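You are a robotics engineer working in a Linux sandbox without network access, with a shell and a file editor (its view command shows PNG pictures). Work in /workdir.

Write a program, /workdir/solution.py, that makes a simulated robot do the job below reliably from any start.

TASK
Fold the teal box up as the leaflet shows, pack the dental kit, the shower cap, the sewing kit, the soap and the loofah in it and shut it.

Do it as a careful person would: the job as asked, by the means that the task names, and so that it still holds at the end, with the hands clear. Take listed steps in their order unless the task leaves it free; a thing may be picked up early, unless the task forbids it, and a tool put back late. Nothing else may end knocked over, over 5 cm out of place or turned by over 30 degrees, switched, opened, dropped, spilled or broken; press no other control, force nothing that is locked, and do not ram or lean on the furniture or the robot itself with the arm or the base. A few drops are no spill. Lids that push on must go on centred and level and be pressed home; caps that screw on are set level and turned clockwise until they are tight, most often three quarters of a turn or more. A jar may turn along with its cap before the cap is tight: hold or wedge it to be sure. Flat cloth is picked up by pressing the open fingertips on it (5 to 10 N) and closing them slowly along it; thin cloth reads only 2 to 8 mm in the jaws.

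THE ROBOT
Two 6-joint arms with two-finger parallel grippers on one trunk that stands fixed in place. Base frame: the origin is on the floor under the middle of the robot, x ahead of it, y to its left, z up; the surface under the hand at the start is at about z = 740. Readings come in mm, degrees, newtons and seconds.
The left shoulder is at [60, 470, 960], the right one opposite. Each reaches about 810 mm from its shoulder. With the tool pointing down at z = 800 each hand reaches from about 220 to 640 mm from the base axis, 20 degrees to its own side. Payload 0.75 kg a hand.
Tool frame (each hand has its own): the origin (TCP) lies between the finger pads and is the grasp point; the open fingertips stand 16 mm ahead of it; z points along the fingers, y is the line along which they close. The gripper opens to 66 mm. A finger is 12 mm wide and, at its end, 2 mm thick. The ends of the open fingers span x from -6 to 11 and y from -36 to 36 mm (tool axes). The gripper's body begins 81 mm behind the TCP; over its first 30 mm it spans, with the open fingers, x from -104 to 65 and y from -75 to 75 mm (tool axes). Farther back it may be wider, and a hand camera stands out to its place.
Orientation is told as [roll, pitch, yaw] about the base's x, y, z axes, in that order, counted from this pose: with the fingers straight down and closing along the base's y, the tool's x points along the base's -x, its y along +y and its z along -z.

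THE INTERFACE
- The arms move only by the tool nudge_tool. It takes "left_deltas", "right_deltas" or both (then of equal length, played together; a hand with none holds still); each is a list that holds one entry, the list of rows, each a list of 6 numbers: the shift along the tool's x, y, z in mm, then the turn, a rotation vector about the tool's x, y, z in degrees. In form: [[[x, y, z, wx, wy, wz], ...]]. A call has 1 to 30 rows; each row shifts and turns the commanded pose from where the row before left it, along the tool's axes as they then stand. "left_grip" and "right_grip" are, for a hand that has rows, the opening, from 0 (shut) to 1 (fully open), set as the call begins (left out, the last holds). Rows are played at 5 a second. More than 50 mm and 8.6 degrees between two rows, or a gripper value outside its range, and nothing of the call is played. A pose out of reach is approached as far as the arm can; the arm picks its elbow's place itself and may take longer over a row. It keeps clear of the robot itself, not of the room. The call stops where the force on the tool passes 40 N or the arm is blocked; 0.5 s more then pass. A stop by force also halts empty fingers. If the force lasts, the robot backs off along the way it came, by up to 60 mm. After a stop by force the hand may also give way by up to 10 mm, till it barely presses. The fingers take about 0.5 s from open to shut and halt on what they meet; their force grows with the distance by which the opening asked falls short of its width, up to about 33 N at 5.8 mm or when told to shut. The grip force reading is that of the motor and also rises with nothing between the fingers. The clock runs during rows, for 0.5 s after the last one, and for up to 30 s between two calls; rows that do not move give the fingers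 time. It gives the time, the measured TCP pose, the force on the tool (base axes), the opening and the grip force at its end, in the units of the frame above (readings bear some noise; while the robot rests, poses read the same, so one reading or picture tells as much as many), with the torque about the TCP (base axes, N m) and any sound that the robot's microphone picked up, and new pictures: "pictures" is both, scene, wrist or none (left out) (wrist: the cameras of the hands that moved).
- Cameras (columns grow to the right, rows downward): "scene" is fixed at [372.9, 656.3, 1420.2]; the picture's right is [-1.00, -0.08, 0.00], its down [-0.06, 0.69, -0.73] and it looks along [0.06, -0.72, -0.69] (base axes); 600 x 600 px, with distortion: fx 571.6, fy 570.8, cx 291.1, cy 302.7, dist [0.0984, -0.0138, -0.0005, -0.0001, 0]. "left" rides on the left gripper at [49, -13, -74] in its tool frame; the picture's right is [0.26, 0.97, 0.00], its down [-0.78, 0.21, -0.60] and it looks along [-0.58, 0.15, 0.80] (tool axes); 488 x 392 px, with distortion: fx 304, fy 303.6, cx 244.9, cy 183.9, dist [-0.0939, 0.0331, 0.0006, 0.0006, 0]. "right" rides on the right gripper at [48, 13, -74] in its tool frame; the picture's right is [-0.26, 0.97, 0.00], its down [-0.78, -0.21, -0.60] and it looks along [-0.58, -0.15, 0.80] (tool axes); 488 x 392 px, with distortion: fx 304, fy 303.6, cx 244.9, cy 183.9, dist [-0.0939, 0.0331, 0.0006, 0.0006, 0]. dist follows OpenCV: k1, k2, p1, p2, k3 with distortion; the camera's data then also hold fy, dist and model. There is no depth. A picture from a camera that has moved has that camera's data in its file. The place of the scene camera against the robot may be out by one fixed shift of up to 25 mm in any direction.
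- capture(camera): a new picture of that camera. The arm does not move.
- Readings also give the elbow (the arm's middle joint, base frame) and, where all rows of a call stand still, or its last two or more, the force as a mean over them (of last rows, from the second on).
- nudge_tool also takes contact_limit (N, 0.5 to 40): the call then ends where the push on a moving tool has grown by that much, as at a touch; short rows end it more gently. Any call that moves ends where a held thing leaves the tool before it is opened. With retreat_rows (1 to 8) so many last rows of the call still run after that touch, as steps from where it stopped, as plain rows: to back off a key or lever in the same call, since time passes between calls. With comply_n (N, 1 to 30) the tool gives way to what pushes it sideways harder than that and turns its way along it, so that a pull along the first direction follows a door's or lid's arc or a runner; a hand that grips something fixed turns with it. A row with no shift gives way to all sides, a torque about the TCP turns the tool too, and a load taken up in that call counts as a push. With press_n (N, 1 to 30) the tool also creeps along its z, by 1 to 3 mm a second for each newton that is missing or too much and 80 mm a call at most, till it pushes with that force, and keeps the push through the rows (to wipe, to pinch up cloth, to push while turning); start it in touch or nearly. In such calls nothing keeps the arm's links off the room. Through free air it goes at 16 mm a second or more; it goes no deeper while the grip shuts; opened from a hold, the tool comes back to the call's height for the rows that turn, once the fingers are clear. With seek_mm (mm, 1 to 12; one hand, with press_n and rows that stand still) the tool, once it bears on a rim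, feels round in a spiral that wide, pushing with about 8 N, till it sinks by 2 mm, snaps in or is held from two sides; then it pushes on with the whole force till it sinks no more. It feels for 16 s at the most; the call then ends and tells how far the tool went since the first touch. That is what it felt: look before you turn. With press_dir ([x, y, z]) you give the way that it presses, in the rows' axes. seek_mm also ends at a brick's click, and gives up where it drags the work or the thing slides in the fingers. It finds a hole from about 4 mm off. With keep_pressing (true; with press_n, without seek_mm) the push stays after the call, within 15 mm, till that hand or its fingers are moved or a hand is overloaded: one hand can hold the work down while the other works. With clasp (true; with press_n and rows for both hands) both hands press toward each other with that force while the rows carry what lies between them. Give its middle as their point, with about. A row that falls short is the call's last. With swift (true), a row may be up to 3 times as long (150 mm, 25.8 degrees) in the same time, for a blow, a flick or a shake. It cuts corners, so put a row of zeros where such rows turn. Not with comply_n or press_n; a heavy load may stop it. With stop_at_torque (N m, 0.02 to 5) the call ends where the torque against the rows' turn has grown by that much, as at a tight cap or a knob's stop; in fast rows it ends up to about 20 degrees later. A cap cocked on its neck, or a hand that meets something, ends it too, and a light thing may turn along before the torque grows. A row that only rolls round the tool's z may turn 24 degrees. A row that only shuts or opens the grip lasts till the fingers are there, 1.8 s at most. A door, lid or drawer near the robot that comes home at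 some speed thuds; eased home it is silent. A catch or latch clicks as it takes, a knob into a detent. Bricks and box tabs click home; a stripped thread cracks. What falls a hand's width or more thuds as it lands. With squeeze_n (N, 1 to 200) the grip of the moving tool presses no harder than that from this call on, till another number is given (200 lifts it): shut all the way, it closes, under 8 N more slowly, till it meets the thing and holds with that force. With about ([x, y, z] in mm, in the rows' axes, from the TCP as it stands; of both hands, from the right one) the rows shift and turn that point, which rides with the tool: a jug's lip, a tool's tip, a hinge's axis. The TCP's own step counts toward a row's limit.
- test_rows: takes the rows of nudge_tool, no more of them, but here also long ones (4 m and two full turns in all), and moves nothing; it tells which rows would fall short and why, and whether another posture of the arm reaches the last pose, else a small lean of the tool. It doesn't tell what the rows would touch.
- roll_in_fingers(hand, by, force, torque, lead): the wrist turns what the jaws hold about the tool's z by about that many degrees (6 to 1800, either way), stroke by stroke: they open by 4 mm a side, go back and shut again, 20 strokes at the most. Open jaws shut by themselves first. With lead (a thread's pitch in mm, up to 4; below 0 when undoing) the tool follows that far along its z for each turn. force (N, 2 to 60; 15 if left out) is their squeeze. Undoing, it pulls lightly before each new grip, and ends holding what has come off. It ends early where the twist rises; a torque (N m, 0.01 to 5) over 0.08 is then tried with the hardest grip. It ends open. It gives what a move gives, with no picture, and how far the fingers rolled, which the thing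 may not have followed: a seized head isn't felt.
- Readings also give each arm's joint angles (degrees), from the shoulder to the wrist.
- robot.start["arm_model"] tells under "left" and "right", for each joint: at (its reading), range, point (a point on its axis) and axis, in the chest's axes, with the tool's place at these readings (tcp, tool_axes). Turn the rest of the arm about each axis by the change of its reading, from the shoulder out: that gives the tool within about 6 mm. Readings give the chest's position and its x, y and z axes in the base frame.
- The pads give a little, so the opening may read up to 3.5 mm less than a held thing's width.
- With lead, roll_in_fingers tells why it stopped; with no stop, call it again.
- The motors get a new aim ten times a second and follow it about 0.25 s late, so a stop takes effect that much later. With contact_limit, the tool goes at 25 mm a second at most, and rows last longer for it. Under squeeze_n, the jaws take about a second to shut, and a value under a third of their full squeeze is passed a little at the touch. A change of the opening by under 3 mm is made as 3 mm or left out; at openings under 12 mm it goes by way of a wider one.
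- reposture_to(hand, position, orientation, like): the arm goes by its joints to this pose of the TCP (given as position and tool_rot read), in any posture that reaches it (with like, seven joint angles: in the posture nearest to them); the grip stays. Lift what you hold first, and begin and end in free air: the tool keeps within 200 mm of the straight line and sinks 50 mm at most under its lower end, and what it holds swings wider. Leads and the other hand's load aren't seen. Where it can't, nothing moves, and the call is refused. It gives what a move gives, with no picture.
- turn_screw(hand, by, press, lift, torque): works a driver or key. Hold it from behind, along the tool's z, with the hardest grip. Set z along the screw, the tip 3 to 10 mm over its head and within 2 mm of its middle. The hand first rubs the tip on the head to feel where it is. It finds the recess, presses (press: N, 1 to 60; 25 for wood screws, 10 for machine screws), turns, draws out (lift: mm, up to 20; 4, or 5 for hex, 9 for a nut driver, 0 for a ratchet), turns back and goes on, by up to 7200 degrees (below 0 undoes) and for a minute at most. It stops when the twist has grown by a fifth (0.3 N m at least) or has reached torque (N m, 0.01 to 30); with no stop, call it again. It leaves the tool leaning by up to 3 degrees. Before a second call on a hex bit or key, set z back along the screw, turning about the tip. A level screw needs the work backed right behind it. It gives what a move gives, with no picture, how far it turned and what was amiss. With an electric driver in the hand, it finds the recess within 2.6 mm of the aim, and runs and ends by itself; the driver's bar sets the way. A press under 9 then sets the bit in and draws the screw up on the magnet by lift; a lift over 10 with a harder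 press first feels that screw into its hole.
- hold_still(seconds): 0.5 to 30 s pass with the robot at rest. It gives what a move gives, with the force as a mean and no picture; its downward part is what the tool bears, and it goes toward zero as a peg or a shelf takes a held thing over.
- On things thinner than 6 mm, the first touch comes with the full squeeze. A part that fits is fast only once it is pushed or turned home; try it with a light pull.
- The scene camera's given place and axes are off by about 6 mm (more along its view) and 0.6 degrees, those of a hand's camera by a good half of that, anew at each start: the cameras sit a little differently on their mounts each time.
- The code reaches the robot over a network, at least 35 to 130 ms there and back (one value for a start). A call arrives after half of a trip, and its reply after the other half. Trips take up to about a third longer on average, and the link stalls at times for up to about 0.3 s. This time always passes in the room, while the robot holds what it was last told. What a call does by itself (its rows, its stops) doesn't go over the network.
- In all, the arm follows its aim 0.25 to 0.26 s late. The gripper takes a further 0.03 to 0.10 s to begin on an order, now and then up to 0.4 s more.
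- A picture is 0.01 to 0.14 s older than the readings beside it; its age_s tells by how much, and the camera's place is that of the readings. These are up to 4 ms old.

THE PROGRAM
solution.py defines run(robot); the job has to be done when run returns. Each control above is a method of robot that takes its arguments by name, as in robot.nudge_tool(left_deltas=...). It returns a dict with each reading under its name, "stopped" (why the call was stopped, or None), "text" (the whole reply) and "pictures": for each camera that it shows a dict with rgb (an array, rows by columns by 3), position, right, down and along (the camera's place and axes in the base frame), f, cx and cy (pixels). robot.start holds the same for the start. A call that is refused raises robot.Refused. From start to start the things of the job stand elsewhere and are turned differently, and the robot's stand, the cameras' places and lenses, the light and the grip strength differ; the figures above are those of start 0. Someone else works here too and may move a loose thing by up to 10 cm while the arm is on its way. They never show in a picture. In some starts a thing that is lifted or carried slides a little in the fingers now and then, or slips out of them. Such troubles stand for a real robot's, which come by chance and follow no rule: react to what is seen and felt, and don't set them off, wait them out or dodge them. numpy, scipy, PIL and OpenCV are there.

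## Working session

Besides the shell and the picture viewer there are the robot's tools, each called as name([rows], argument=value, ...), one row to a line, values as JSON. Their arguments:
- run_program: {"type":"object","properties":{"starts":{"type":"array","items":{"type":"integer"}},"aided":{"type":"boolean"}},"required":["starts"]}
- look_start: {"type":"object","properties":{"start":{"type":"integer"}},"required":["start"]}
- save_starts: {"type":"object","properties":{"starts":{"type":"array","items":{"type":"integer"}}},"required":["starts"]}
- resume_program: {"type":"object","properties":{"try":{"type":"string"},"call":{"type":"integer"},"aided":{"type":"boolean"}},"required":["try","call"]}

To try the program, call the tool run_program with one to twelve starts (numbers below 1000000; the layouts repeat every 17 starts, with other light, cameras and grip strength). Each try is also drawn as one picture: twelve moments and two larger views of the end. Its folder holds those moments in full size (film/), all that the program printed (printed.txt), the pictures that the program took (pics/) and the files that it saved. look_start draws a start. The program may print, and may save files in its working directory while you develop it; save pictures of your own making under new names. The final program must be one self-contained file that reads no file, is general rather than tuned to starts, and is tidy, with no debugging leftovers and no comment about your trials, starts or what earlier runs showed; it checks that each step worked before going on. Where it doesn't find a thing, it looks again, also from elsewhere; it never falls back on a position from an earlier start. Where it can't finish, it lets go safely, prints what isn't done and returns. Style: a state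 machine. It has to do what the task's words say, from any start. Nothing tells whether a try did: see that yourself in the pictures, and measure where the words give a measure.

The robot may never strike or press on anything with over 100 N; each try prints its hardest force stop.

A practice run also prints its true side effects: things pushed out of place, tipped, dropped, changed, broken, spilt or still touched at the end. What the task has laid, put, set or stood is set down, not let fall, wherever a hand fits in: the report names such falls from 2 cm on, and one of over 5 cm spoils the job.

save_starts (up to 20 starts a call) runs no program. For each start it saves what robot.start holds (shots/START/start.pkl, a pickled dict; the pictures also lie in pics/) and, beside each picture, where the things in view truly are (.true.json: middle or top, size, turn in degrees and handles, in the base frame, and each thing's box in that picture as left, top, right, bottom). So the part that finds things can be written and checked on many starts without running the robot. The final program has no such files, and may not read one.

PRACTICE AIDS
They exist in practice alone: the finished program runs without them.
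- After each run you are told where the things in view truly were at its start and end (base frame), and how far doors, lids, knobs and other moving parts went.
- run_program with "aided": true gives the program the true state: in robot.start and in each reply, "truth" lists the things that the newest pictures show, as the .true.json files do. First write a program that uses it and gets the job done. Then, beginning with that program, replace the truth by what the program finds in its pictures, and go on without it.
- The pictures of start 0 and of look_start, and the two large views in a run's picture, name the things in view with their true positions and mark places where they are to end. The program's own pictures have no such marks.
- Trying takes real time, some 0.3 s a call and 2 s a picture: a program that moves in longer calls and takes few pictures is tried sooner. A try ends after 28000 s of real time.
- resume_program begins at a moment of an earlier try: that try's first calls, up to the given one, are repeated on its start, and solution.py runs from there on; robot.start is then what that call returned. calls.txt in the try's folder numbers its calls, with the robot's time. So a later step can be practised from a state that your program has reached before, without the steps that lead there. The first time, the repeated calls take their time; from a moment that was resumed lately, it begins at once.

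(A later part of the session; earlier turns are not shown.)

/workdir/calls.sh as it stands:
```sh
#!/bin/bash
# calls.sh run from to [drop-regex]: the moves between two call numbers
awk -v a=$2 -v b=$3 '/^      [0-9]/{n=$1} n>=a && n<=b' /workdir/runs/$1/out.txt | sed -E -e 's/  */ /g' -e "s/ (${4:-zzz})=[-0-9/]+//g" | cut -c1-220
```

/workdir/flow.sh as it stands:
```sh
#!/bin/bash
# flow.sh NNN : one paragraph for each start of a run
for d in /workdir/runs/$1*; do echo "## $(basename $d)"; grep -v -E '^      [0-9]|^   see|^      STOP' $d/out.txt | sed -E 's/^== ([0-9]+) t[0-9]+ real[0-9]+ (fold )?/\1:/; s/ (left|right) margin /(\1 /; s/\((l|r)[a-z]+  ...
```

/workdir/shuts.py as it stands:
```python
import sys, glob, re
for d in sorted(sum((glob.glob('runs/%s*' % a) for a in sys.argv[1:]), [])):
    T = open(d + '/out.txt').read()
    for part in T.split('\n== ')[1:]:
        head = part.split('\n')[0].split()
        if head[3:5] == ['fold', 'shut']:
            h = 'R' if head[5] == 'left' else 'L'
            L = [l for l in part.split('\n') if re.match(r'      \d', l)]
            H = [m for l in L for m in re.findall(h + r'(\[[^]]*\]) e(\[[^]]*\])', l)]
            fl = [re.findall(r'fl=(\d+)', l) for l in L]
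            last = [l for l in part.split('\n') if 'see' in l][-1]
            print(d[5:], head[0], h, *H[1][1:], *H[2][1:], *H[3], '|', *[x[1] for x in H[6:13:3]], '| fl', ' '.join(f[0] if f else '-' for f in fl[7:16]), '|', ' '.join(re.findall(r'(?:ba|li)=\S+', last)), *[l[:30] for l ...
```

run_program(starts=[70,71,73,74,76,77,78,80], aided=true)

```text
start 70: the program ran to its end; ended at 1160 s after 692 calls; force stops 1, the hardest at 44 N; side effects: none; picture: runs/089_start70/film.png
truly, at the start (base frame, mm): teal box middle [274.0, 194.0, 741.0], turned 43.0 degrees; dental kit middle [569.0, 12.0, 758.0], turned -25.0 degrees; teal box inside top [273.0, 196.0, 743.0], turned 43.0 degrees; shower cap middle [490.0, -42.0, 758.0], turned -25.0 degrees; sewing kit middle [577.0, -83.0, 756.0], turned -25.0 degrees; soap middle [453.0, -122.0, 757.0], turned -25.0 degrees; loofah middle [540.0, -162.0, 759.0], turned -25.0 degrees; teal box front wall middle [350.0, 112.0, 741.0], turned to -0.0 degrees (shut 90.0, open 0.0); sundries board middle [530.0, -71.0, 744.0], turned -25.0 degrees; teal box wall top middle [370.0, 90.0, 741.0], turned to -0.0 degrees (shut 90.0, open 0.0); teal box inner wall middle [389.0, 70.0, 741.0], turned to -0.0 degrees (shut 90.0, open 0.0); teal box right side middle [368.0, 280.0, 741.0], turned to 0.0 degrees (shut 90.0, open 0.0); teal box left side middle [181.0, 108.0, 741.0], turned to 0.0 degrees (shut 90.0, open 0.0); teal box right front ear middle [444.0, 198.0, 741.0], turned to -0.0 degrees (shut 90.0, open 0.0); teal box left front ear middle [257.0, 25.0, 741.0], turned to -0.0 degrees (shut 90.0, open 0.0); teal box back wall middle [198.0, 277.0, 741.0], turned to -0.0 degrees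 (shut 90.0, open 0.0)
truly, at the end (base frame, mm): welcome box leaflet middle [549.0, 446.0, 873.0], turned -56.0 degrees; teal box back wall middle [332.0, 134.0, 767.0], turned to 87.6 degrees (shut 90.0, open 0.0)
truly, parts that move: teal box front wall turns from 90 (shut) to 0 (open) degrees: -0 at the start, -0.8 to 90.6 on the way, 89.5 at the end; teal box wall top turns from 90 (shut) to 0 (open) degrees: -0 at the start, -0.3 to 131.6 on the way, 94.9 at the end; teal box inner wall turns from 90 (shut) to 0 (open) degrees: -0 at the start, -0 to 104.3 on the way, 84.2 at the end; teal box right side turns from 90 (shut) to 0 (open) degrees: 0 at the start, 0 to 161.1 on the way, 90.3 at the end; teal box left side turns from 90 (shut) to 0 (open) degrees: 0 at the start, 0 to 160.9 on the way, 91.5 at the end; teal box right front ear turns from 90 (shut) to 0 (open) degrees: -0 at the start, -78 to 160.6 on the way, 89.6 at the end; teal box left front ear turns from 90 (shut) to 0 (open) degrees: -0 at the start, -78.2 to 154.6 on the way, 89.6 at the end; teal box back wall turns from 90 (shut) to 0 (open) degrees: -0 at the start, -0.2 to 90.3 on the way, 87.6 at the end

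start 71: the program ran to its end; ended at 1156 s after 679 calls; force stops 1, the hardest at 40 N; side effects: none; picture: runs/089_start71/film.png
truly, at the start (base frame, mm): teal box middle [317.0, 129.0, 741.0], turned 52.0 degrees; dental kit middle [612.0, -200.0, 758.0], turned -136.0 degrees; teal box inside top [316.0, 130.0, 743.0], turned 52.0 degrees; shower cap middle [589.0, -108.0, 758.0], turned -136.0 degrees; sewing kit middle [520.0, -175.0, 756.0], turned -136.0 degrees; soap middle [527.0, -45.0, 757.0], turned -136.0 degrees; loofah middle [459.0, -112.0, 759.0], turned -136.0 degrees; teal box left side middle [239.0, 28.0, 741.0], turned to 0.0 degrees (shut 90.0, open 0.0); teal box left front ear middle [328.0, -41.0, 741.0], turned to -0.0 degrees (shut 90.0, open 0.0); teal box front wall middle [406.0, 60.0, 741.0], turned to -0.0 degrees (shut 90.0, open 0.0); teal box left back ear middle [151.0, 97.0, 741.0], turned to 0.0 degrees (shut 90.0, open 0.0); sundries board middle [548.0, -134.0, 744.0], turned -136.0 degrees; teal box wall top middle [429.0, 42.0, 741.0], turned to -0.0 degrees (shut 90.0, open 0.0); teal box back wall middle [228.0, 198.0, 741.0], turned to -0.0 degrees (shut 90.0, open 0.0); teal box inner wall middle [451.0, 25.0, 741.0], turned to -0.0 degrees (shut 90.0, open 0.0); teal box right side middle [395.0, 229.0, 741.0], turned to 0.0 degrees (shut 90.0, open 0.0)
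truly, at the end (base frame, mm): teal box middle [334.0, 41.0, 742.0], turned -29.0 degrees; welcome box leaflet middle [608.0, 360.0, 873.0], turned -41.0 degrees; sundries board middle [548.0, -134.0, 744.0], turned -136.0 degrees; teal box back wall middle [376.0, 118.0, 767.0], turned to 87.6 degrees (shut 90.0, open 0.0)
truly, parts that move: teal box left side turns from 90 (shut) to 0 (open) degrees: 0 at the start, 0 to 161.5 on the way, 89.8 at the end; teal box left front ear turns from 90 (shut) to 0 (open) degrees: -0 at the start, -78.9 to 151.7 on the way, 89.6 at the end; teal box front wall turns from 90 (shut) to 0 (open) degrees: -0 at the start, -1.8 to 90.5 on the way, 89.5 at the end; teal box left back ear turns from 90 (shut) to 0 (open) degrees: 0 at the start, -78.9 to 160.8 on the way, 89.5 at the end; teal box wall top turns from 90 (shut) to 0 (open) degrees: -0 at the start, -0.5 to 131.5 on the way, 95 at the end; teal box back wall turns from 90 (shut) to 0 (open) degrees: -0 at the start, -0.7 to 91.4 on the way, 87.6 at the end; teal box inner wall turns from 90 (shut) to 0 (open) degrees: -0 at the start, -0 to 108.8 on the way, 84.2 at the end; teal box right side turns from 90 (shut) to 0 (open) degrees: 0 at the start, 0 to 160.9 on the way, 89.8 at the end

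start 73: the program ran to its end; ended at 1296 s after 758 calls; force stops 2, the hardest at 40 N; side effects: none; picture: runs/089_start73/film.png
truly, at the start (base frame, mm): teal box middle [270.0, 149.0, 741.0], turned 43.0 degrees; dental kit middle [604.0, -157.0, 758.0], turned -137.0 degrees; teal box inside top [268.0, 150.0, 743.0], turned 43.0 degrees; shower cap middle [584.0, -64.0, 758.0], turned -137.0 degrees; sewing kit middle [513.0, -129.0, 756.0], turned -137.0 degrees; soap middle [524.0, 1.0, 757.0], turned -137.0 degrees; loofah middle [453.0, -64.0, 759.0], turned -137.0 degrees; teal box front wall middle [345.0, 66.0, 741.0], turned to -0.0 degrees (shut 90.0, open 0.0); teal box wall top middle [365.0, 45.0, 741.0], turned to -0.0 degrees (shut 90.0, open 0.0); teal box inner wall middle [384.0, 24.0, 741.0], turned to -0.0 degrees (shut 90.0, open 0.0); teal box right front ear middle [439.0, 152.0, 741.0], turned to -0.0 degrees (shut 90.0, open 0.0); teal box right side middle [363.0, 235.0, 741.0], turned to 0.0 degrees (shut 90.0, open 0.0); teal box left front ear middle [252.0, -20.0, 741.0], turned to -0.0 degrees (shut 90.0, open 0.0); teal box left side middle [176.0, 63.0, 741.0], turned to -0.0 degrees (shut 90.0, open 0.0); teal box back wall middle [194.0, 232.0, 741.0], turned to -0.0 degrees (shut 90.0, open 0.0); teal box right back ear middle [288.0, 317.0, 741.0], turned to 0.0 degrees (shut 90.0, open 0.0)
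truly, at the end (base frame, mm): teal box middle [344.0, 71.0, 742.0], turned -47.0 degrees; teal box inside top [345.0, 72.0, 743.0], turned -47.0 degrees; welcome box leaflet middle [546.0, 454.0, 873.0], turned -41.0 degrees; teal box back wall middle [408.0, 131.0, 767.0], turned to 87.7 degrees (shut 90.0, open 0.0); teal box left lid wing middle [282.0, 144.0, 770.0], turned to 95.8 degrees (shut 90.0, open 0.0); teal box left side middle [275.0, 145.0, 767.0], turned to 89.8 degrees (shut 90.0, open 0.0)
truly, parts that move: teal box front wall turns from 90 (shut) to 0 (open) degrees: -0 at the start, -0.1 to 90.6 on the way, 89.5 at the end; teal box wall top turns from 90 (shut) to 0 (open) degrees: -0 at the start, -0.3 to 131.7 on the way, 95 at the end; teal box inner wall turns from 90 (shut) to 0 (open) degrees: -0 at the start, -0 to 108.7 on the way, 84.2 at the end; teal box right front ear turns from 90 (shut) to 0 (open) degrees: -0 at the start, -78.9 to 157.9 on the way, 89.6 at the end; teal box right side turns from 90 (shut) to 0 (open) degrees: 0 at the start, 0 to 161.5 on the way, 90.1 at the end; teal box left front ear turns from 90 (shut) to 0 (open) degrees: -0 at the start, -76.1 to 161 on the way, 89.6 at the end; teal box left side turns from 90 (shut) to 0 (open) degrees: -0 at the start, -0 to 160.3 on the way, 89.8 at the end; teal box back wall turns from 90 (shut) to 0 (open) degrees: -0 at the start, -1.6 to 91.4 on the way, 87.7 at the end

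start 74: the program ran to its end; ended at 1194 s after 684 calls; force stops 1, the hardest at 41 N; side effects: none; picture: runs/089_start74/film.png
truly, at the start (base frame, mm): teal box middle [290.0, 231.0, 741.0], turned 44.0 degrees; dental kit middle [444.0, -115.0, 758.0], turned 142.0 degrees; teal box inside top [288.0, 232.0, 743.0], turned 44.0 degrees; shower cap middle [532.0, -80.0, 758.0], turned 142.0 degrees; sewing kit middle [457.0, -21.0, 756.0], turned 142.0 degrees; soap middle [587.0, -11.0, 757.0], turned 142.0 degrees; loofah middle [511.0, 49.0, 759.0], turned 142.0 degrees; teal box right side middle [381.0, 319.0, 741.0], turned to 0.0 degrees (shut 90.0, open 0.0); teal box right front ear middle [459.0, 238.0, 741.0], turned to -0.0 degrees (shut 90.0, open 0.0); teal box front wall middle [368.0, 150.0, 741.0], turned to -0.0 degrees (shut 90.0, open 0.0); teal box wall top middle [388.0, 129.0, 741.0], turned to -0.0 degrees (shut 90.0, open 0.0); sundries board middle [501.0, -42.0, 744.0], turned 142.0 degrees; teal box left front ear middle [277.0, 62.0, 741.0], turned to -0.0 degrees (shut 90.0, open 0.0); teal box right back ear middle [303.0, 399.0, 741.0], turned to 0.0 degrees (shut 90.0, open 0.0); teal box inner wall middle [408.0, 109.0, 741.0], turned to -0.0 degrees (shut 90.0, open 0.0); teal box back wall middle [211.0, 311.0, 741.0], turned to -0.0 degrees (shut 90.0, open 0.0)
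truly, at the end (base frame, mm): teal box middle [351.0, 164.0, 742.0], turned -56.0 degrees; welcome box leaflet middle [571.0, 509.0, 873.0], turned -47.0 degrees; teal box left lid wing middle [301.0, 245.0, 773.0], turned to 95.6 degrees (shut 90.0, open 0.0); teal box left side middle [294.0, 249.0, 767.0], turned to 89.8 degrees (shut 90.0, open 0.0); teal box back wall middle [423.0, 213.0, 767.0], turned to 87.6 degrees (shut 90.0, open 0.0); teal box lid middle [356.0, 168.0, 792.0], turned to 92.6 degrees (shut 90.0, open 0.0); teal box wall top middle [281.0, 118.0, 792.0], turned to 95.0 degrees (shut 90.0, open 0.0); teal box lid flap middle [288.0, 122.0, 771.0], turned to 87.1 degrees (shut 90.0, open 0.0); teal box inner wall middle [284.0, 120.0, 767.0], turned to 84.2 degrees (shut 90.0, open 0.0); teal box front wall middle [278.0, 116.0, 767.0], turned to 89.5 degrees (shut 90.0, open 0.0); teal box right lid wing middle [407.0, 88.0, 773.0], turned to 95.6 degrees (shut 90.0, open 0.0); teal box right side middle [407.0, 80.0, 767.0], turned to 89.8 degrees (shut 90.0, open 0.0)
truly, parts that move: teal box right side turns from 90 (shut) to 0 (open) degrees: 0 at the start, 0 to 161.2 on the way, 89.8 at the end; teal box right front ear turns from 90 (shut) to 0 (open) degrees: -0 at the start, -78.2 to 160.6 on the way, 89.6 at the end; teal box front wall turns from 90 (shut) to 0 (open) degrees: -0 at the start, -3.7 to 90.5 on the way, 89.5 at the end; teal box wall top turns from 90 (shut) to 0 (open) degrees: -0 at the start, -0.2 to 126.2 on the way, 95 at the end; teal box left front ear turns from 90 (shut) to 0 (open) degrees: -0 at the start, -78.5 to 161.4 on the way, 89.6 at the end; teal box right back ear turns from 90 (shut)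 to 0 (open) degrees: 0 at the start, -78.2 to 157.3 on the way, 87.5 at the end; teal box inner wall turns from 90 (shut) to 0 (open) degrees: -0 at the start, -0 to 109.3 on the way, 84.2 at the end; teal box back wall turns from 90 (shut) to 0 (open) degrees: -0 at the start, -1.5 to 91.4 on the way, 87.6 at the end

start 76: the program ran to its end; ended at 1281 s after 746 calls; force stops 2, the hardest at 40 N; side effects: none; picture: runs/089_start76/film.png
truly, at the start (base frame, mm): teal box middle [287.0, 174.0, 741.0], turned 38.0 degrees; dental kit middle [604.0, -9.0, 758.0], turned -54.0 degrees; teal box inside top [286.0, 175.0, 743.0], turned 38.0 degrees; shower cap middle [510.0, -18.0, 758.0], turned -54.0 degrees; sewing kit middle [566.0, -96.0, 756.0], turned -54.0 degrees; soap middle [438.0, -70.0, 757.0], turned -54.0 degrees; loofah middle [495.0, -148.0, 759.0], turned -54.0 degrees; teal box left front ear middle [256.0, 7.0, 741.0], turned to -0.0 degrees (shut 90.0, open 0.0); teal box inner wall middle [391.0, 40.0, 741.0], turned to -0.0 degrees (shut 90.0, open 0.0); teal box wall top middle [374.0, 63.0, 741.0], turned to -0.0 degrees (shut 90.0, open 0.0); teal box front wall middle [356.0, 85.0, 741.0], turned to -0.0 degrees (shut 90.0, open 0.0); sundries board middle [530.0, -63.0, 744.0], turned -54.0 degrees; teal box right side middle [387.0, 252.0, 741.0], turned to 0.0 degrees (shut 90.0, open 0.0); teal box right front ear middle [456.0, 164.0, 741.0], turned to -0.0 degrees (shut 90.0, open 0.0); teal box back wall middle [217.0, 262.0, 741.0], turned to -0.0 degrees (shut 90.0, open 0.0); teal box right back ear middle [317.0, 340.0, 741.0], turned to 0.0 degrees (shut 90.0, open 0.0)
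truly, at the end (base frame, mm): welcome box leaflet middle [591.0, 422.0, 873.0], turned -46.0 degrees; teal box back wall middle [390.0, 151.0, 767.0], turned to 87.6 degrees (shut 90.0, open 0.0); teal box left lid wing middle [264.0, 140.0, 772.0], turned to 96.6 degrees (shut 90.0, open 0.0)
truly, parts that move: teal box left front ear turns from 90 (shut) to 0 (open) degrees: -0 at the start, -73.8 to 163.5 on the way, 89.6 at the end; teal box inner wall turns from 90 (shut) to 0 (open) degrees: -0 at the start, -0 to 108.7 on the way, 87.9 at the end; teal box wall top turns from 90 (shut) to 0 (open) degrees: -0 at the start, -0.2 to 122.5 on the way, 91.3 at the end; teal box front wall turns from 90 (shut) to 0 (open) degrees: -0 at the start, -3.8 to 90.5 on the way, 89.4 at the end; teal box right side turns from 90 (shut) to 0 (open) degrees: 0 at the start, 0 to 160.3 on the way, 89.4 at the end; teal box right front ear turns from 90 (shut) to 0 (open) degrees: -0 at the start, -75 to 161.1 on the way, 89.6 at the end; teal box back wall turns from 90 (shut) to 0 (open) degrees: -0 at the start, -1.6 to 90.6 on the way, 87.6 at the end; teal box right back ear turns from 90 (shut) to 0 (open) degrees: 0 at the start, -75 to 162.2 on the way, 90 at the end

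start 77: the program ran to its end; ended at 1395 s after 798 calls; force stops 1, the hardest at 40 N; side effects: none; picture: runs/089_start77/film.png
truly, at the start (base frame, mm): teal box middle [312.0, 274.0, 741.0], turned 55.0 degrees; dental kit middle [627.0, 40.0, 758.0], turned -68.0 degrees; teal box inside top [311.0, 275.0, 743.0], turned 55.0 degrees; shower cap middle [533.0, 54.0, 758.0], turned -68.0 degrees; sewing kit middle [569.0, -35.0, 756.0], turned -68.0 degrees; soap middle [451.0, 21.0, 757.0], turned -68.0 degrees; loofah middle [487.0, -68.0, 759.0], turned -68.0 degrees; teal box front wall middle [404.0, 209.0, 741.0], turned to -0.0 degrees (shut 90.0, open 0.0); teal box wall top middle [427.0, 192.0, 741.0], turned to -0.0 degrees (shut 90.0, open 0.0); teal box inner wall middle [451.0, 176.0, 741.0], turned to -0.0 degrees (shut 90.0, open 0.0); teal box left front ear middle [330.0, 106.0, 741.0], turned to -0.0 degrees (shut 90.0, open 0.0); teal box left side middle [239.0, 171.0, 741.0], turned to 0.0 degrees (shut 90.0, open 0.0); sundries board middle [542.0, 6.0, 744.0], turned -68.0 degrees; teal box right front ear middle [478.0, 312.0, 741.0], turned to -0.0 degrees (shut 90.0, open 0.0); teal box right side middle [386.0, 378.0, 741.0], turned to 0.0 degrees (shut 90.0, open 0.0); teal box back wall middle [221.0, 339.0, 741.0], turned to -0.0 degrees (shut 90.0, open 0.0)
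truly, at the end (base frame, mm): welcome box leaflet middle [617.0, 402.0, 873.0], turned -38.0 degrees; teal box back wall middle [369.0, 301.0, 767.0], turned to 87.7 degrees (shut 90.0, open 0.0); teal box right lid wing middle [492.0, 272.0, 770.0], turned to 95.9 degrees (shut 90.0, open 0.0); teal box right side middle [500.0, 271.0, 767.0], turned to 89.8 degrees (shut 90.0, open 0.0); teal box lid middle [407.0, 230.0, 790.0], turned to 94.2 degrees (shut 90.0, open 0.0); teal box left back ear middle [307.0, 264.0, 767.0], turned to 89.5 degrees (shut 90.0, open 0.0); teal box left lid wing middle [324.0, 184.0, 770.0], turned to 96.7 degrees (shut 90.0, open 0.0); teal box left side middle [320.0, 176.0, 767.0], turned to 89.8 degrees (shut 90.0, open 0.0); teal box wall top middle [449.0, 150.0, 792.0], turned to 95.0 degrees (shut 90.0, open 0.0); teal box inner wall middle [447.0, 153.0, 767.0], turned to 84.2 degrees (shut 90.0, open 0.0); teal box front wall middle [451.0, 147.0, 767.0], turned to 89.5 degrees (shut 90.0, open 0.0)
truly, parts that move: teal box front wall turns from 90 (shut) to 0 (open) degrees: -0 at the start, -0 to 90.5 on the way, 89.5 at the end; teal box wall top turns from 90 (shut) to 0 (open) degrees: -0 at the start, -0 to 126.9 on the way, 95 at the end; teal box inner wall turns from 90 (shut) to 0 (open) degrees: -0 at the start, -0 to 108.8 on the way, 84.2 at the end; teal box left front ear turns from 90 (shut) to 0 (open) degrees: -0 at the start, -78.6 to 160.1 on the way, 89.6 at the end; teal box left side turns from 90 (shut) to 0 (open) degrees: 0 at the start, 0 to 161.1 on the way, 89.8 at the end; teal box right front ear turns from 90 (shut) to 0 (open) degrees: -0 at the start, -74.4 to 160.3 on the way, 89.6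 at the end; teal box right side turns from 90 (shut) to 0 (open) degrees: 0 at the start, 0 to 160.1 on the way, 89.8 at the end; teal box back wall turns from 90 (shut) to 0 (open) degrees: -0 at the start, -1.2 to 91.4 on the way, 87.7 at the end

start 78: the program ran to its end; ended at 1312 s after 759 calls; force stops 2, the hardest at 47 N; side effects: none; picture: runs/089_start78/film.png
truly, at the start (base frame, mm): teal box middle [301.0, 294.0, 741.0], turned 48.0 degrees; dental kit middle [532.0, 27.0, 758.0], turned 31.0 degrees; teal box inside top [300.0, 295.0, 743.0], turned 48.0 degrees; shower cap middle [532.0, -68.0, 758.0], turned 31.0 degrees; sewing kit middle [615.0, -19.0, 756.0], turned 31.0 degrees; soap middle [577.0, -144.0, 757.0], turned 31.0 degrees; loofah middle [659.0, -95.0, 759.0], turned 31.0 degrees; teal box front wall middle [385.0, 219.0, 741.0], turned to -0.0 degrees (shut 90.0, open 0.0); teal box wall top middle [407.0, 200.0, 741.0], turned to -0.0 degrees (shut 90.0, open 0.0); teal box inner wall middle [428.0, 182.0, 741.0], turned to -0.0 degrees (shut 90.0, open 0.0); teal box right front ear middle [469.0, 314.0, 741.0], turned to -0.0 degrees (shut 90.0, open 0.0); teal box left front ear middle [301.0, 124.0, 741.0], turned to -0.0 degrees (shut 90.0, open 0.0); teal box right side middle [385.0, 389.0, 741.0], turned to 0.0 degrees (shut 90.0, open 0.0); teal box left side middle [217.0, 199.0, 741.0], turned to 0.0 degrees (shut 90.0, open 0.0); teal box back wall middle [217.0, 368.0, 741.0], turned to -0.0 degrees (shut 90.0, open 0.0); teal box right back ear middle [302.0, 463.0, 741.0], turned to 0.0 degrees (shut 90.0, open 0.0)
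truly, at the end (base frame, mm): teal box left lid wing middle [289.0, 267.0, 771.0], turned to 96.3 degrees (shut 90.0, open 0.0); teal box left side middle [281.0, 270.0, 767.0], turned to 89.8 degrees (shut 90.0, open 0.0); teal box back wall middle [411.0, 236.0, 767.0], turned to 87.6 degrees (shut 90.0, open 0.0); welcome box leaflet middle [701.0, 474.0, 873.0], turned -29.0 degrees; teal box lid middle [345.0, 190.0, 791.0], turned to 93.2 degrees (shut 90.0, open 0.0); teal box wall top middle [270.0, 139.0, 792.0], turned to 95.0 degrees (shut 90.0, open 0.0); teal box lid flap middle [277.0, 144.0, 769.0], turned to 86.5 degrees (shut 90.0, open 0.0); teal box inner wall middle [274.0, 141.0, 767.0], turned to 84.2 degrees (shut 90.0, open 0.0); teal box front wall middle [268.0, 137.0, 767.0], turned to 89.5 degrees (shut 90.0, open 0.0); teal box right lid wing middle [396.0, 111.0, 771.0], turned to 95.8 degrees (shut 90.0, open 0.0); teal box right side middle [397.0, 103.0, 767.0], turned to 89.8 degrees (shut 90.0, open 0.0)
truly, parts that move: teal box front wall turns from 90 (shut) to 0 (open) degrees: -0 at the start, -0 to 90.6 on the way, 89.5 at the end; teal box wall top turns from 90 (shut) to 0 (open) degrees: -0 at the start, -0 to 127.5 on the way, 95 at the end; teal box inner wall turns from 90 (shut) to 0 (open) degrees: -0 at the start, -0 to 101.8 on the way, 84.2 at the end; teal box right front ear turns from 90 (shut) to 0 (open) degrees: -0 at the start, -30 to 161.7 on the way, 89.6 at the end; teal box left front ear turns from 90 (shut) to 0 (open) degrees: -0 at the start, -40.8 to 161.2 on the way, 89.6 at the end; teal box right side turns from 90 (shut) to 0 (open) degrees: 0 at the start, 0 to 147.8 on the way, 89.8 at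 the end; teal box left side turns from 90 (shut) to 0 (open) degrees: 0 at the start, 0 to 152.5 on the way, 89.8 at the end; teal box back wall turns from 90 (shut) to 0 (open) degrees: -0 at the start, -2 to 91.1 on the way, 87.6 at the end

start 80: the program ran to its end; ended at 1121 s after 608 calls; force stops 1, the hardest at 45 N; side effects: none; picture: runs/089_start80/film.png
truly, at the start (base frame, mm): teal box middle [296.0, 210.0, 741.0], turned 80.0 degrees; dental kit middle [514.0, -6.0, 758.0], turned 133.0 degrees; teal box inside top [294.0, 211.0, 743.0], turned 80.0 degrees; shower cap middle [607.0, 15.0, 758.0], turned 133.0 degrees; sewing kit middle [541.0, 85.0, 756.0], turned 133.0 degrees; soap middle [671.0, 75.0, 757.0], turned 133.0 degrees; loofah middle [606.0, 145.0, 759.0], turned 133.0 degrees; teal box left front ear middle [384.0, 66.0, 741.0], turned to -0.0 degrees (shut 90.0, open 0.0); welcome box leaflet middle [629.0, 454.0, 873.0], turned -48.0 degrees; teal box left side middle [274.0, 85.0, 741.0], turned to 0.0 degrees (shut 90.0, open 0.0); teal box right front ear middle [429.0, 316.0, 741.0], turned to -0.0 degrees (shut 90.0, open 0.0); teal box right side middle [318.0, 336.0, 741.0], turned to 0.0 degrees (shut 90.0, open 0.0); teal box left back ear middle [164.0, 105.0, 741.0], turned to 0.0 degrees (shut 90.0, open 0.0); sundries board middle [581.0, 57.0, 744.0], turned 133.0 degrees; teal box front wall middle [406.0, 191.0, 741.0], turned to -0.0 degrees (shut 90.0, open 0.0); teal box wall top middle [435.0, 186.0, 741.0], turned to -0.0 degrees (shut 90.0, open 0.0)
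truly, at the end (base frame, mm): teal box middle [432.0, 233.0, 741.0], turned 28.0 degrees; dental kit middle [402.0, 287.0, 753.0], turned -152.0 degrees; teal box inside top [431.0, 235.0, 743.0], turned 28.0 degrees; shower cap middle [639.0, 3.0, 758.0], turned 113.0 degrees; sewing kit middle [398.0, 219.0, 751.0], turned 28.0 degrees; soap middle [719.0, 37.0, 757.0], turned 113.0 degrees; loofah middle [682.0, 125.0, 759.0], turned 113.0 degrees; teal box wall top middle [472.0, 160.0, 793.0], turned to 89.5 degrees (shut 90.0, open 0.0); teal box right side middle [521.0, 282.0, 767.0], turned to 89.7 degrees (shut 90.0, open 0.0); teal box inner wall middle [470.0, 163.0, 767.0], turned to 89.7 degrees (shut 90.0, open 0.0); teal box front wall middle [473.0, 157.0, 767.0], turned to 89.4 degrees (shut 90.0, open 0.0); teal box right back ear middle [456.0, 342.0, 767.0], turned to 88.2 degrees (shut 90.0, open 0.0); welcome box leaflet middle [629.0, 454.0, 873.0], turned -48.0 degrees; teal box right lid wing middle [424.0, 446.0, 831.0], turned to 97.4 degrees (shut 90.0, open 0.0); teal box back wall middle [380.0, 328.0, 756.0], turned to 33.1 degrees (shut 90.0, open 0.0); sundries board middle [629.0, 51.0, 744.0], turned 113.0 degrees
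truly, parts that move: teal box left front ear turns from 90 (shut) to 0 (open) degrees: -0 at the start, -77.1 to 159.2 on the way, 89.6 at the end; teal box left side turns from 90 (shut) to 0 (open) degrees: 0 at the start, 0 to 160.7 on the way, 89.6 at the end; teal box right front ear turns from 90 (shut) to 0 (open) degrees: -0 at the start, -78.9 to 159.8 on the way, 89.6 at the end; teal box right side turns from 90 (shut) to 0 (open) degrees: 0 at the start, 0 to 161.4 on the way, 89.7 at the end; teal box left back ear turns from 90 (shut) to 0 (open) degrees: 0 at the start, -77.1 to 161.9 on the way, 90.3 at the end; teal box front wall turns from 90 (shut) to 0 (open) degrees: -0 at the start, -0.1 to 90.5 on the way, 89.4 at the end; teal box wall top turns from 90 (shut) to 0 (open) degrees: -0 at the start, -0.2 to 124.8 on the way, 89.5 at the end; teal box back wall turns from 90 (shut) to 0 (open) degrees: -0 at the start, -1.5 to 91.4 on the way, 33.1 at the end
```

```bash
cd /workdir; ./flow.sh 089; python3 shuts.py 089 | cut -c1-250; sed -E 's/^([0-9]+) .* ([a-z]+:[a-zA-Z0-9~]+ \|)/\1 \2/' dream.txt | cut -c1-200 | tail -7
```

```text
## 089_start70
0:survey 26:right(l28) 60:mv 60:make_room 80:mv 92:left(r28) 124:rfe(l28) 148:mv 160:lfe(r28) 184:rbe(l28) 210:mv 222:lbe(r28) 247:mv 259:front(r23) 293:inner(r28) 329:tabs(l28) 344:back(r28) 372:mv 384:rwing(l28) 415:lwing(r27) 446:flap(l28) 476:set_out 488:put_board_back 522:pack 544:pack 565:pack 588:pack 609:pack 632:pack 653:inspect 657:shut(l17) 691:finish The box is folded, packed and shut. == end 692 t1160 real1965 ['back', 'dental kit', 'flap', 'front', 'inner', 'left', 'lbe', 'lfe', 'lwing', 'loofah', 'right', 'rbe', 'rfe', 'rwing', 'sewing kit' 
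## 089_start71
0:survey 23:right(l28) 57:mv 69:left(r28) 100:rfe(l28) 125:mv 137:lfe(r22) 163:rbe(l28) 188:mv 202:lbe(l24) 227:mv 240:front(l25) 275:inner(l12) 310:tabs(l28) 326:mv 338:back(r28) 366:mv 379:rwing(l28) 412:lwing(r17) 443:flap(l28) 474:set_out 486:pack 493:pack 517:pack 540:pack Trouble: a finger stands on the soap 553:review 557:pack 580:pack the box seems moved 607:pack 630:mv 642:inspect 647:shut(l15) 678:finish The box is folded, packed and shut. == end 679 t1156 real1836 ['back', 'dental kit', 'flap', 'front', 'inner', 'left', 'lbe', 'lfe', 'lwing', 'loofah', 'right', 'rbe', 'rfe', 'rwing', 'sewing kit' 
## 089_start73
0:survey 27:right(l28) 61:right(l28) 88:mv 102:left(r26) 136:rfe(l22) 162:lfe(l13) 190:mv 203:rbe(l28) 227:mv 227:make_room 246:mv 259:lbe(r28) 283:front(l28) 317:inner(l28) 355:tabs(l28) 370:mv 383:back(l28) 411:mv 424:rwing(l28) 455:lwing(r28) 488:flap(r28) 518:set_out 545:put_board_back 564:pack 587:pack 611:pack 639:pack 661:pack 687:pack 687:set_out 701:pack 723:inspect 727:shut(l15) 757:finish The box is folded, packed and shut. == end 758 t1296 real2055 ['back', 'dental kit', 'flap', 'front', 'inner', 'left', 'lbe', 'lfe', 'lwing', 'loofah', 'right', 'rbe', 'rfe', 'rwing', 'sewing kit' 
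## 089_start74
0:survey 25:right(l28) 60:mv 60:make_room 78:mv 90:left(r28) 121:rfe(l23) 146:lfe(l24) 170:rbe(l14) 194:mv 206:lbe(r28) 230:front(l28) 263:inner(l28) 301:tabs(l28) 316:mv 328:back(l28) 357:mv 369:rwing(l28) 402:lwing(r27) 435:flap(r19) 466:set_out 480:put_board_back 498:pack 519:pack 542:pack 565:pack 586:pack 607:pack 607:set_out 619:pack 625:pack 648:inspect 653:shut(l15) 683:finish The box is folded, packed and shut. == end 684 t1194 real2021 ['back', 'dental kit', 'flap', 'front', 'inner', 'left', 'lbe', 'lfe', 'lwing', 'loofah', 'right', 'rbe', 'rfe', 'rwing', 'sewing kit' 
## 089_start76
0:survey 25:right(l28) 59:mv 71:left(r26) 105:rbe(l28) 130:mv 130:make_room 150:mv 163:rfe(l28) 187:lfe(l28) 211:lbe(r13) 236:front(l28) 270:inner(l28) 308:tabs(l28) 323:mv 335:back(l28) 364:mv 376:rwing(l28) 407:lwing(r28) 440:flap(r20) 470:set_out 483:put_board_back 491:pack 498:pack 520:pack 526:pack 548:pack 569:pack 569:dislodge 583:pack 583:dislodge 583:fetch_board 601:pack 621:pack 644:put_board_back 676:pack 698:mv 710:inspect 714:shut(l15) 745:finish The box is folded, packed and shut. == end 746 t1281 real2079 ['back', 'dental kit', 'flap', 'front', 'inner', 'left', 'lbe', 'lfe', 'lwing', 'loofah', 'right', 'rbe', 'rfe', 'rwing', 'sewing kit' 
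## 089_start77
0:survey 25:right(l23) 61:mv 61:make_room 82:mv 95:left(r26) 128:rfe(l27) 153:lfe(l20) 179:rbe(l13) 207:mv 219:lbe(r28) 247:front(l28) 280:inner(l28) 318:tabs(l28) 333:mv 345:back(l28) 373:mv 385:rwing(l28) 418:lwing(r24) 452:mv 464:flap(l28) 495:set_out 507:put_board_back Trouble: the fingers stand on something 550:review 558:put_board_back Trouble: the fingers stand on something 572:review 580:put_board_back 616:pack 638:pack 663:pack 687:pack 709:pack 728:pack 750:mv 763:inspect 767:shut(l15) 797:finish The box is folded, packed and shut. == end 798 t1395 real2176 ['back', 'dental kit', 'flap', 'front', 'inner', 'left', 'lbe', 'lfe', 'lwing', 'loofah', 'right', 'rbe', 'rfe', 'rwing', 'sewing kit' 
## 089_start78
0:survey 24:right(l23) 57:right(l27) 85:mv 98:left(l22) 133:left(l25) 161:rfe(l28) 185:lfe(l28) 210:rbe(l20) 236:lbe(l22) 261:mv 273:front(l28) 308:inner(l28) 343:tabs(l28) 358:mv 371:back(r28) 399:mv 411:rwing(l27) 443:lwing(r23) 474:mv 486:flap(l28) 517:set_out 529:pack 550:pack 571:pack 591:pack 613:pack 633:pack 654:pack 654:set_out 668:pack 688:pack 711:mv 724:inspect 728:shut(l15) 758:finish The box is folded, packed and shut. == end 759 t1312 real2092 ['back', 'dental kit', 'flap', 'front', 'inner', 'left', 'lbe', 'lfe', 'lwing', 'loofah', 'right', 'rbe', 'rfe', 'rwing', 'sewing kit' 
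## 089_start80
0:survey 27:mv 41:right(l14) 76:mv 76:make_room Trouble: the fingers stand on something 105:review 113:mv 126:left(l26) 160:rfe(l28) 185:lfe(l28) 210:rbe(l23) 236:mv 249:lbe(r28) 274:front(l28) 308:inner(l24) 346:tabs(l28) 362:mv 375:back(l28) 404:lwing(r28) 437:mv 450:rwing(l28) 482:flap(r28) 514:set_out 529:put_board_back 554:pack 577:pack 599:pack 599:dislodge 599:fetch_board Trouble: the shower cap is out of reach GAVE UP == end 608 t1121 real1828 ['back', 'dental kit', 'flap', 'front', 'inner', 'left', 'lbe', 'lfe', 'lwing', 'right', 'rbe', 'rfe', 'rwing', 'sewing kit', 'tabs'] 
089_start70 657 R [-1 0 1] [1 3 3] [48 -81 60] [3 -3 2] | [-3 2 3] [4 2 3] [5 1 3] | fl 61 61 61 61 68 85 111 109 109 | ba=83/88 li=97/93
089_start71 647 R [0 -1 0] [-1 1 0] [46 -75 56] [1 3 -2] | [3 -1 -2] [3 -1 -2] [3 -1 -2] | fl 71 85 111 112 112 112 102 103 103 | ba=97/88 li=81/94
089_start73 727 R [0 -1 0] [0 0 -1] [46 -77 56] [1 1 -2] | [1 -1 -2] [2 -1 -2] [2 -1 -2] | fl 64 80 108 108 108 108 92 91 91 | ba=86/88 li=94/94
089_start74 653 R [-1 -1 1] [2 1 0] [50 -76 55] [4 2 -4] | [2 -4 -4] [2 -4 -4] [2 -4 -4] | fl 66 81 112 112 110 110 100 100 92 | ba=84/88 li=95/93
089_start76 714 R [0 -1 1] [0 0 0] [46 -78 56] [0 1 -2] | [1 -1 -2] [0 1 -3] [0 1 -3] | fl 69 82 106 112 112 112 93 92 92 | ba=85/88 li=94/93
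089_start77 767 R [0 1 3] [1 -1 -1] [-44 -78 56] [1 0 -3] | [1 0 -4] [1 0 -4] [1 0 -4] | fl 68 82 110 111 106 106 103 103 102 | ba=84/88 li=96/94
089_start78 728 R [1 -1 0] [-1 1 0] [45 -77 55] [0 1 -3] | [1 0 -4] [1 0 -4] [1 0 -4] | fl 68 79 109 109 107 107 98 99 92 | ba=84/88 li=95/93
10 s:R17 | DONE sim 857 calls 458 pics 206 cpu 234 low 13
11 s:L15 | DONE sim 763 calls 408 pics 170 cpu 169 low 15
13 s:L15 | DONE sim 823 calls 448 pics 194 cpu 695 low 16
12 s:L15 | DONE sim 871 calls 469 pics 204 cpu 795 low 13
15 s:R17 | DONE sim 712 calls 385 pics 160 cpu 437 low 12
14 s:L15 | DONE sim 784 calls 431 pics 189 cpu 583 low 14
16 s:L15 | DONE sim 856 calls 446 pics 192 cpu 414 low 10
```

```bash
cd /workdir && grep -n "board\|^==\|Trouble" runs/089_start80/out.txt | grep -v "fold" | cut -c1-150; ./calls.sh 089_start80 76 105 '[a-zA-Z]+' | grep -v "see.*\(kit\|cap\|soap\|loofah\)"; ./calls.sh 089_start80 529 554 '[a-zA-Z]+' | grep -v "see.*\(kit\|cap\|soap\|loofah\)"; head -12 top.py
```

```text
1:== 0 t0 real0 survey
21:== 27 t43 real143 move_box
62:== 76 t150 real332 move_box
63:== 76 t150 real384 make_room
75:   see 81 board [578.7  58.6 740.  -46.7] ('err', array([-2.3,  1.6]), np.float64(0.3))
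97:   see 96 board [651.8 -32.  740.  -50.1] ('err', array([-2.2,  2. ]), np.float64(-0.1))
102:Trouble: the fingers stand on something
107:== 105 t222 real452 review
121:   see 113 board [651.7 -31.7 740.  -50.2] ('err', array([-2.3,  2.3]), np.float64(-0.2))
122:== 113 t230 real492 move_box
214:== 236 t466 real839 move_box
313:== 362 t663 real1125 move_box
372:== 437 t806 real1422 move_box
432:== 514 t957 real1630 set_out
441:== 529 t992 real1680 put_board_back
453:   see 534 board [651.1 -32.3 740.  -50.1] ('err', array([-2.9,  1.7]), np.float64(-0.1))
475:   see 550 board [625.2  53.2 740.  -67. ] ('err', array([-3.8,  2.2]), np.float64(0.0))
487:   see 554 board [625.3  52.9 740.  -66.8] ('err', array([-3.7,  1.9]), np.float64(0.2))
488:== 554 t1027 real1720 pack
505:== 577 t1065 real1758 pack
522:== 599 t1098 real1795 pack
523:== 599 t1098 real1798 dislodge
524:== 599 t1098 real1802 fetch_board
532:   see 604 board [625.   52.6 740.  -66.9] ('err', array([-4. ,  1.6]), np.float64(0.1))
533:Trouble: the shower cap is out of reach
538:Not done: shower cap, soap, loofah, shut, putting the board back
539:== end 608 t1121 real1828 ['back', 'dental kit', 'flap', 'front', 'inner', 'left', 'left_back_ear', 'left_front_ear', 'left_wing', 'right', 'right
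 77 L[-57 -75 214] e[1 -2 -3] F[1 2 0] g66 R[-334 -62 159] e[-3 2 -6] F[8 -4 -2] g66 323,251,742/83/0
 see 81 board [578.7 58.6 740. -46.7] ('err', array([-2.3, 1.6]), np.float64(0.3))
 82 L[-64 -223 57] e[0 0 0] F[3 7 3] g0 323,251,742/83/0
 83 L[-64 -222 32] e[0 1 0] F[0 -1 2] g0 323,251,742/83/0
 84 L[-64 -225 6] e[0 -2 3] F[4 10 8] g0 323,251,742/83/0
 85 L[-65 -226 6] e[0 -3 3] F[4 5 10] g0 323,251,742/83/0
 86 L[-86 -229 6] e[-7 2 3] F[4 7 9] g0 323,251,742/83/0
 87 L[-185 -288 6] e[-6 1 4] F[8 12 7] g0 323,251,742/83/0
 88 L[-185 -288 6] e[-6 0 4] F[8 12 7] g0 323,251,742/83/0
 89 L[-185 -288 8] e[0 0 2] F[5 6 -1] g0 323,251,742/83/0
 90 L[-186 -290 10] e[-1 -2 4] F[2 3 -3] g0 323,251,742/83/0
 91 L[-187 -289 64] e[-2 -1 -7] F[-1 -1 -4] g0 323,251,742/83/0
 92 L[-172 -186 137] e[2 1 -5] F[-7 -12 -1] g66 R[-363 -82 161] e[-2 0 -3] F[4 -3 -4] g66 323,251,742/83/0
 see 96 board [651.8 -32. 740. -50.1] ('err', array([-2.2, 2. ]), np.float64(-0.1))
 97 L[-71 -380 61] e[2 0 2] F[1 0 2] g0 323,251,742/83/0
 98 L[-71 -381 36] e[2 -1 2] F[2 8 5] g0 323,251,742/83/0
 99 L[-76 -384 18] e[-3 -3 13] F[3 11 16] g0 323,251,742/83/0
 100 L[-76 -384 18] e[-3 -4 14] F[4 10 21] g0 323,251,742/83/0
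Trouble: the fingers stand on something
 101 R[-365 -82 158] e[-1 1 -3] F[0 -1 2] g66 323,251,742/83/0
 102 R[-364 -82 180] e[0 1 -1] F[1 0 -4] g66 323,251,742/83/0
 103 L[-79 -385 20] e[-3 -1 2] F[-2 -5 -6] g14 323,251,742/83/0
 104 L[-81 -383 113] e[-5 2 -7] F[0 -1 -4] g14 323,251,742/83/0
== 105 t222 real452 review
 530 L[54 -109 216] e[-2 0 -1] F[-6 11 -1] g66 R[-19 -419 193] e[-4 -6 -7] F[14 2 -1] g66 432,234,741/28/0
 see 534 board [651.1 -32.3 740. -50.1] ('err', array([-2.9, 1.7]), np.float64(-0.1))
 535 R[44 -449 62] e[-2 4 3] F[1 -1 3] g0 432,234,741/28/0
 537 R[49 -450 39] e[2 3 6] F[-3 0 2] g0 432,234,741/28/0
 538 R[45 -458 2] e[-1 -5 -1] F[-5 1 3] g0 432,234,741/28/0
 539 R[46 -459 1] e[-1 -5 -2] F[0 0 5] g0 432,234,741/28/0
 540 R[44 -458 2] e[-2 -20 -2] F[11 -6 1] g0 432,234,741/28/0
 541 R[50 -356 2] e[4 -28 -2] F[-9 -6 9] g0 432,234,741/28/0
 542 R[51 -351 2] e[5 -23 -2] F[-12 -8 9] g0 432,234,741/28/0
 543 R[50 -349 2] e[-1 2 0] F[-14 -2 9] g0 432,234,741/28/0
 544 R[54 -350 4] e[2 2 3] F[-8 1 2] g0 432,234,741/28/0
 545 R[50 -352 59] e[-1 -1 -8] F[15 1 -6] g0 432,234,741/28/0
 546 L[69 -70 166] e[1 3 -2] F[1 -1 3] g66 R[-64 -208 190] e[0 3 -9] F[11 3 -2] g66 432,234,741/28/0
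 see 550 board [625.2 53.2 740. -67. ] ('err', array([-3.8, 2.2]), np.float64(0.0))
 551 L[100 -99 168] e[0 1 0] F[-7 11 -1] g66 R[-67 -239 282] e[0 -1 3] F[1 1 -4] g66 432,234,741/28/0
 see 554 board [625.3 52.9 740. -66.8] ('err', array([-3.7, 1.9]), np.float64(0.2))
== 554 t1027 real1720 pack
"""Top view of a job's state."""
from prog import *
def draw(j, extra=(), pts=(), name='v/a.png', scale=.6):
    W=int(1500*scale); H=int(1000*scale); im=np.full((H,W,3),255,np.uint8)
    def px(p): p=np.asarray(p); return np.int32(np.c_[(750-p[...,1])*scale,(950-p[...,0])*scale])
    def poly(p,c,fill=False):
        h=cv2.convexHull(px(p)); cv2.fillConvexPoly(im,h,c) if fill else cv2.polylines(im,[h],True,c,1)
    def blocks(B,c,fill=False):
        for M,h in B: poly(apply(M,grid((-1,1),(-1,1),(-1,1))*h),c,fill)
    blocks([DECK],(220,220,220),True); blocks([(j.room.desk,np.r_[DESK,0])],(0,0,0)); blocks(j.room.fixtures,(90,90,90)); blocks(BOARD.blocks(j.board),(30,60,110))
    blocks(BOX.blocks(j.box),(140,140,0)); blocks(j.item_blocks(),(200,0,200),True); blocks(extra,(0,0,255))
    for at in SHOULDER.values():
```

```bash
cd /workdir && cat pushes.py; python3 pushes.py 089 085 083 082 081 080 079 078 2>&1 | cut -c1-200 | tail -70
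```

```text
import sys,glob,pickle,re,numpy as np
from prog import *
np.set_printoptions(precision=2,suppress=True,linewidth=200)
D=[]
for d in sorted(sum((glob.glob('/workdir/runs/%s*'%a) for a in sys.argv[1:]),[])):
    T=open(d+'/out.txt').read()
    if 'make_room' not in T: continue
    L=pickle.load(open(d+'/rec.pkl','rb'))
    J=pickle.load(open(sorted(glob.glob(d+'/job*.pkl'),key=lambda f:int(re.findall(r'job(\d+)',f)[0]))[-1],'rb'))
    B=[(int(c),np.array(s.split(),float)) for c,s in re.findall(r'see (\d+) board \[([^]]*)\]',T)]
    for (c0,b0),(c1,b1) in zip(B,B[1:]):
        if c1-c0>20: continue
        for h in HANDS:
            P=[]
            for c,name,args,r,_ in L:
                if c0<c<c1 and h+'_deltas' in args:
                    a=Arm(h,r); a.offsets=J['hands'].arm[h].offsets; M=a.pose()
                    if apply(M,MID)[2]<750: P.append(M)
            if len(P)>3:
                F=inv(stand(np.r_[b0,0])); p=[apply(F@M,MID) for M in P]; R=(F@P[1])[:3,:3]
                mv=apply(F,b1[:3])[:2]
                print(d[14:],c0,h[0],'from',p[1].round(),'to',p[-1].round(),'moved',mv.round(),'turn %.1f'%(b1[3]-b0[3]),'z',R[:,2],'y',R[:,1],'x',R[:,0]); D.append((p[1],p[-1],mv,b1[3]-b0[3],R))
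pickle.dump(D,open('pushes.pkl','wb'))
Traceback (most recent call last):
  File "/workdir/pushes.py", line 6, in <module>
    T=open(d+'/out.txt').read()
      ~~~~^^^^^^^^^^^^^^
FileNotFoundError: [Errno 2] No such file or directory: '/workdir/runs/078_start13/out.txt'
```

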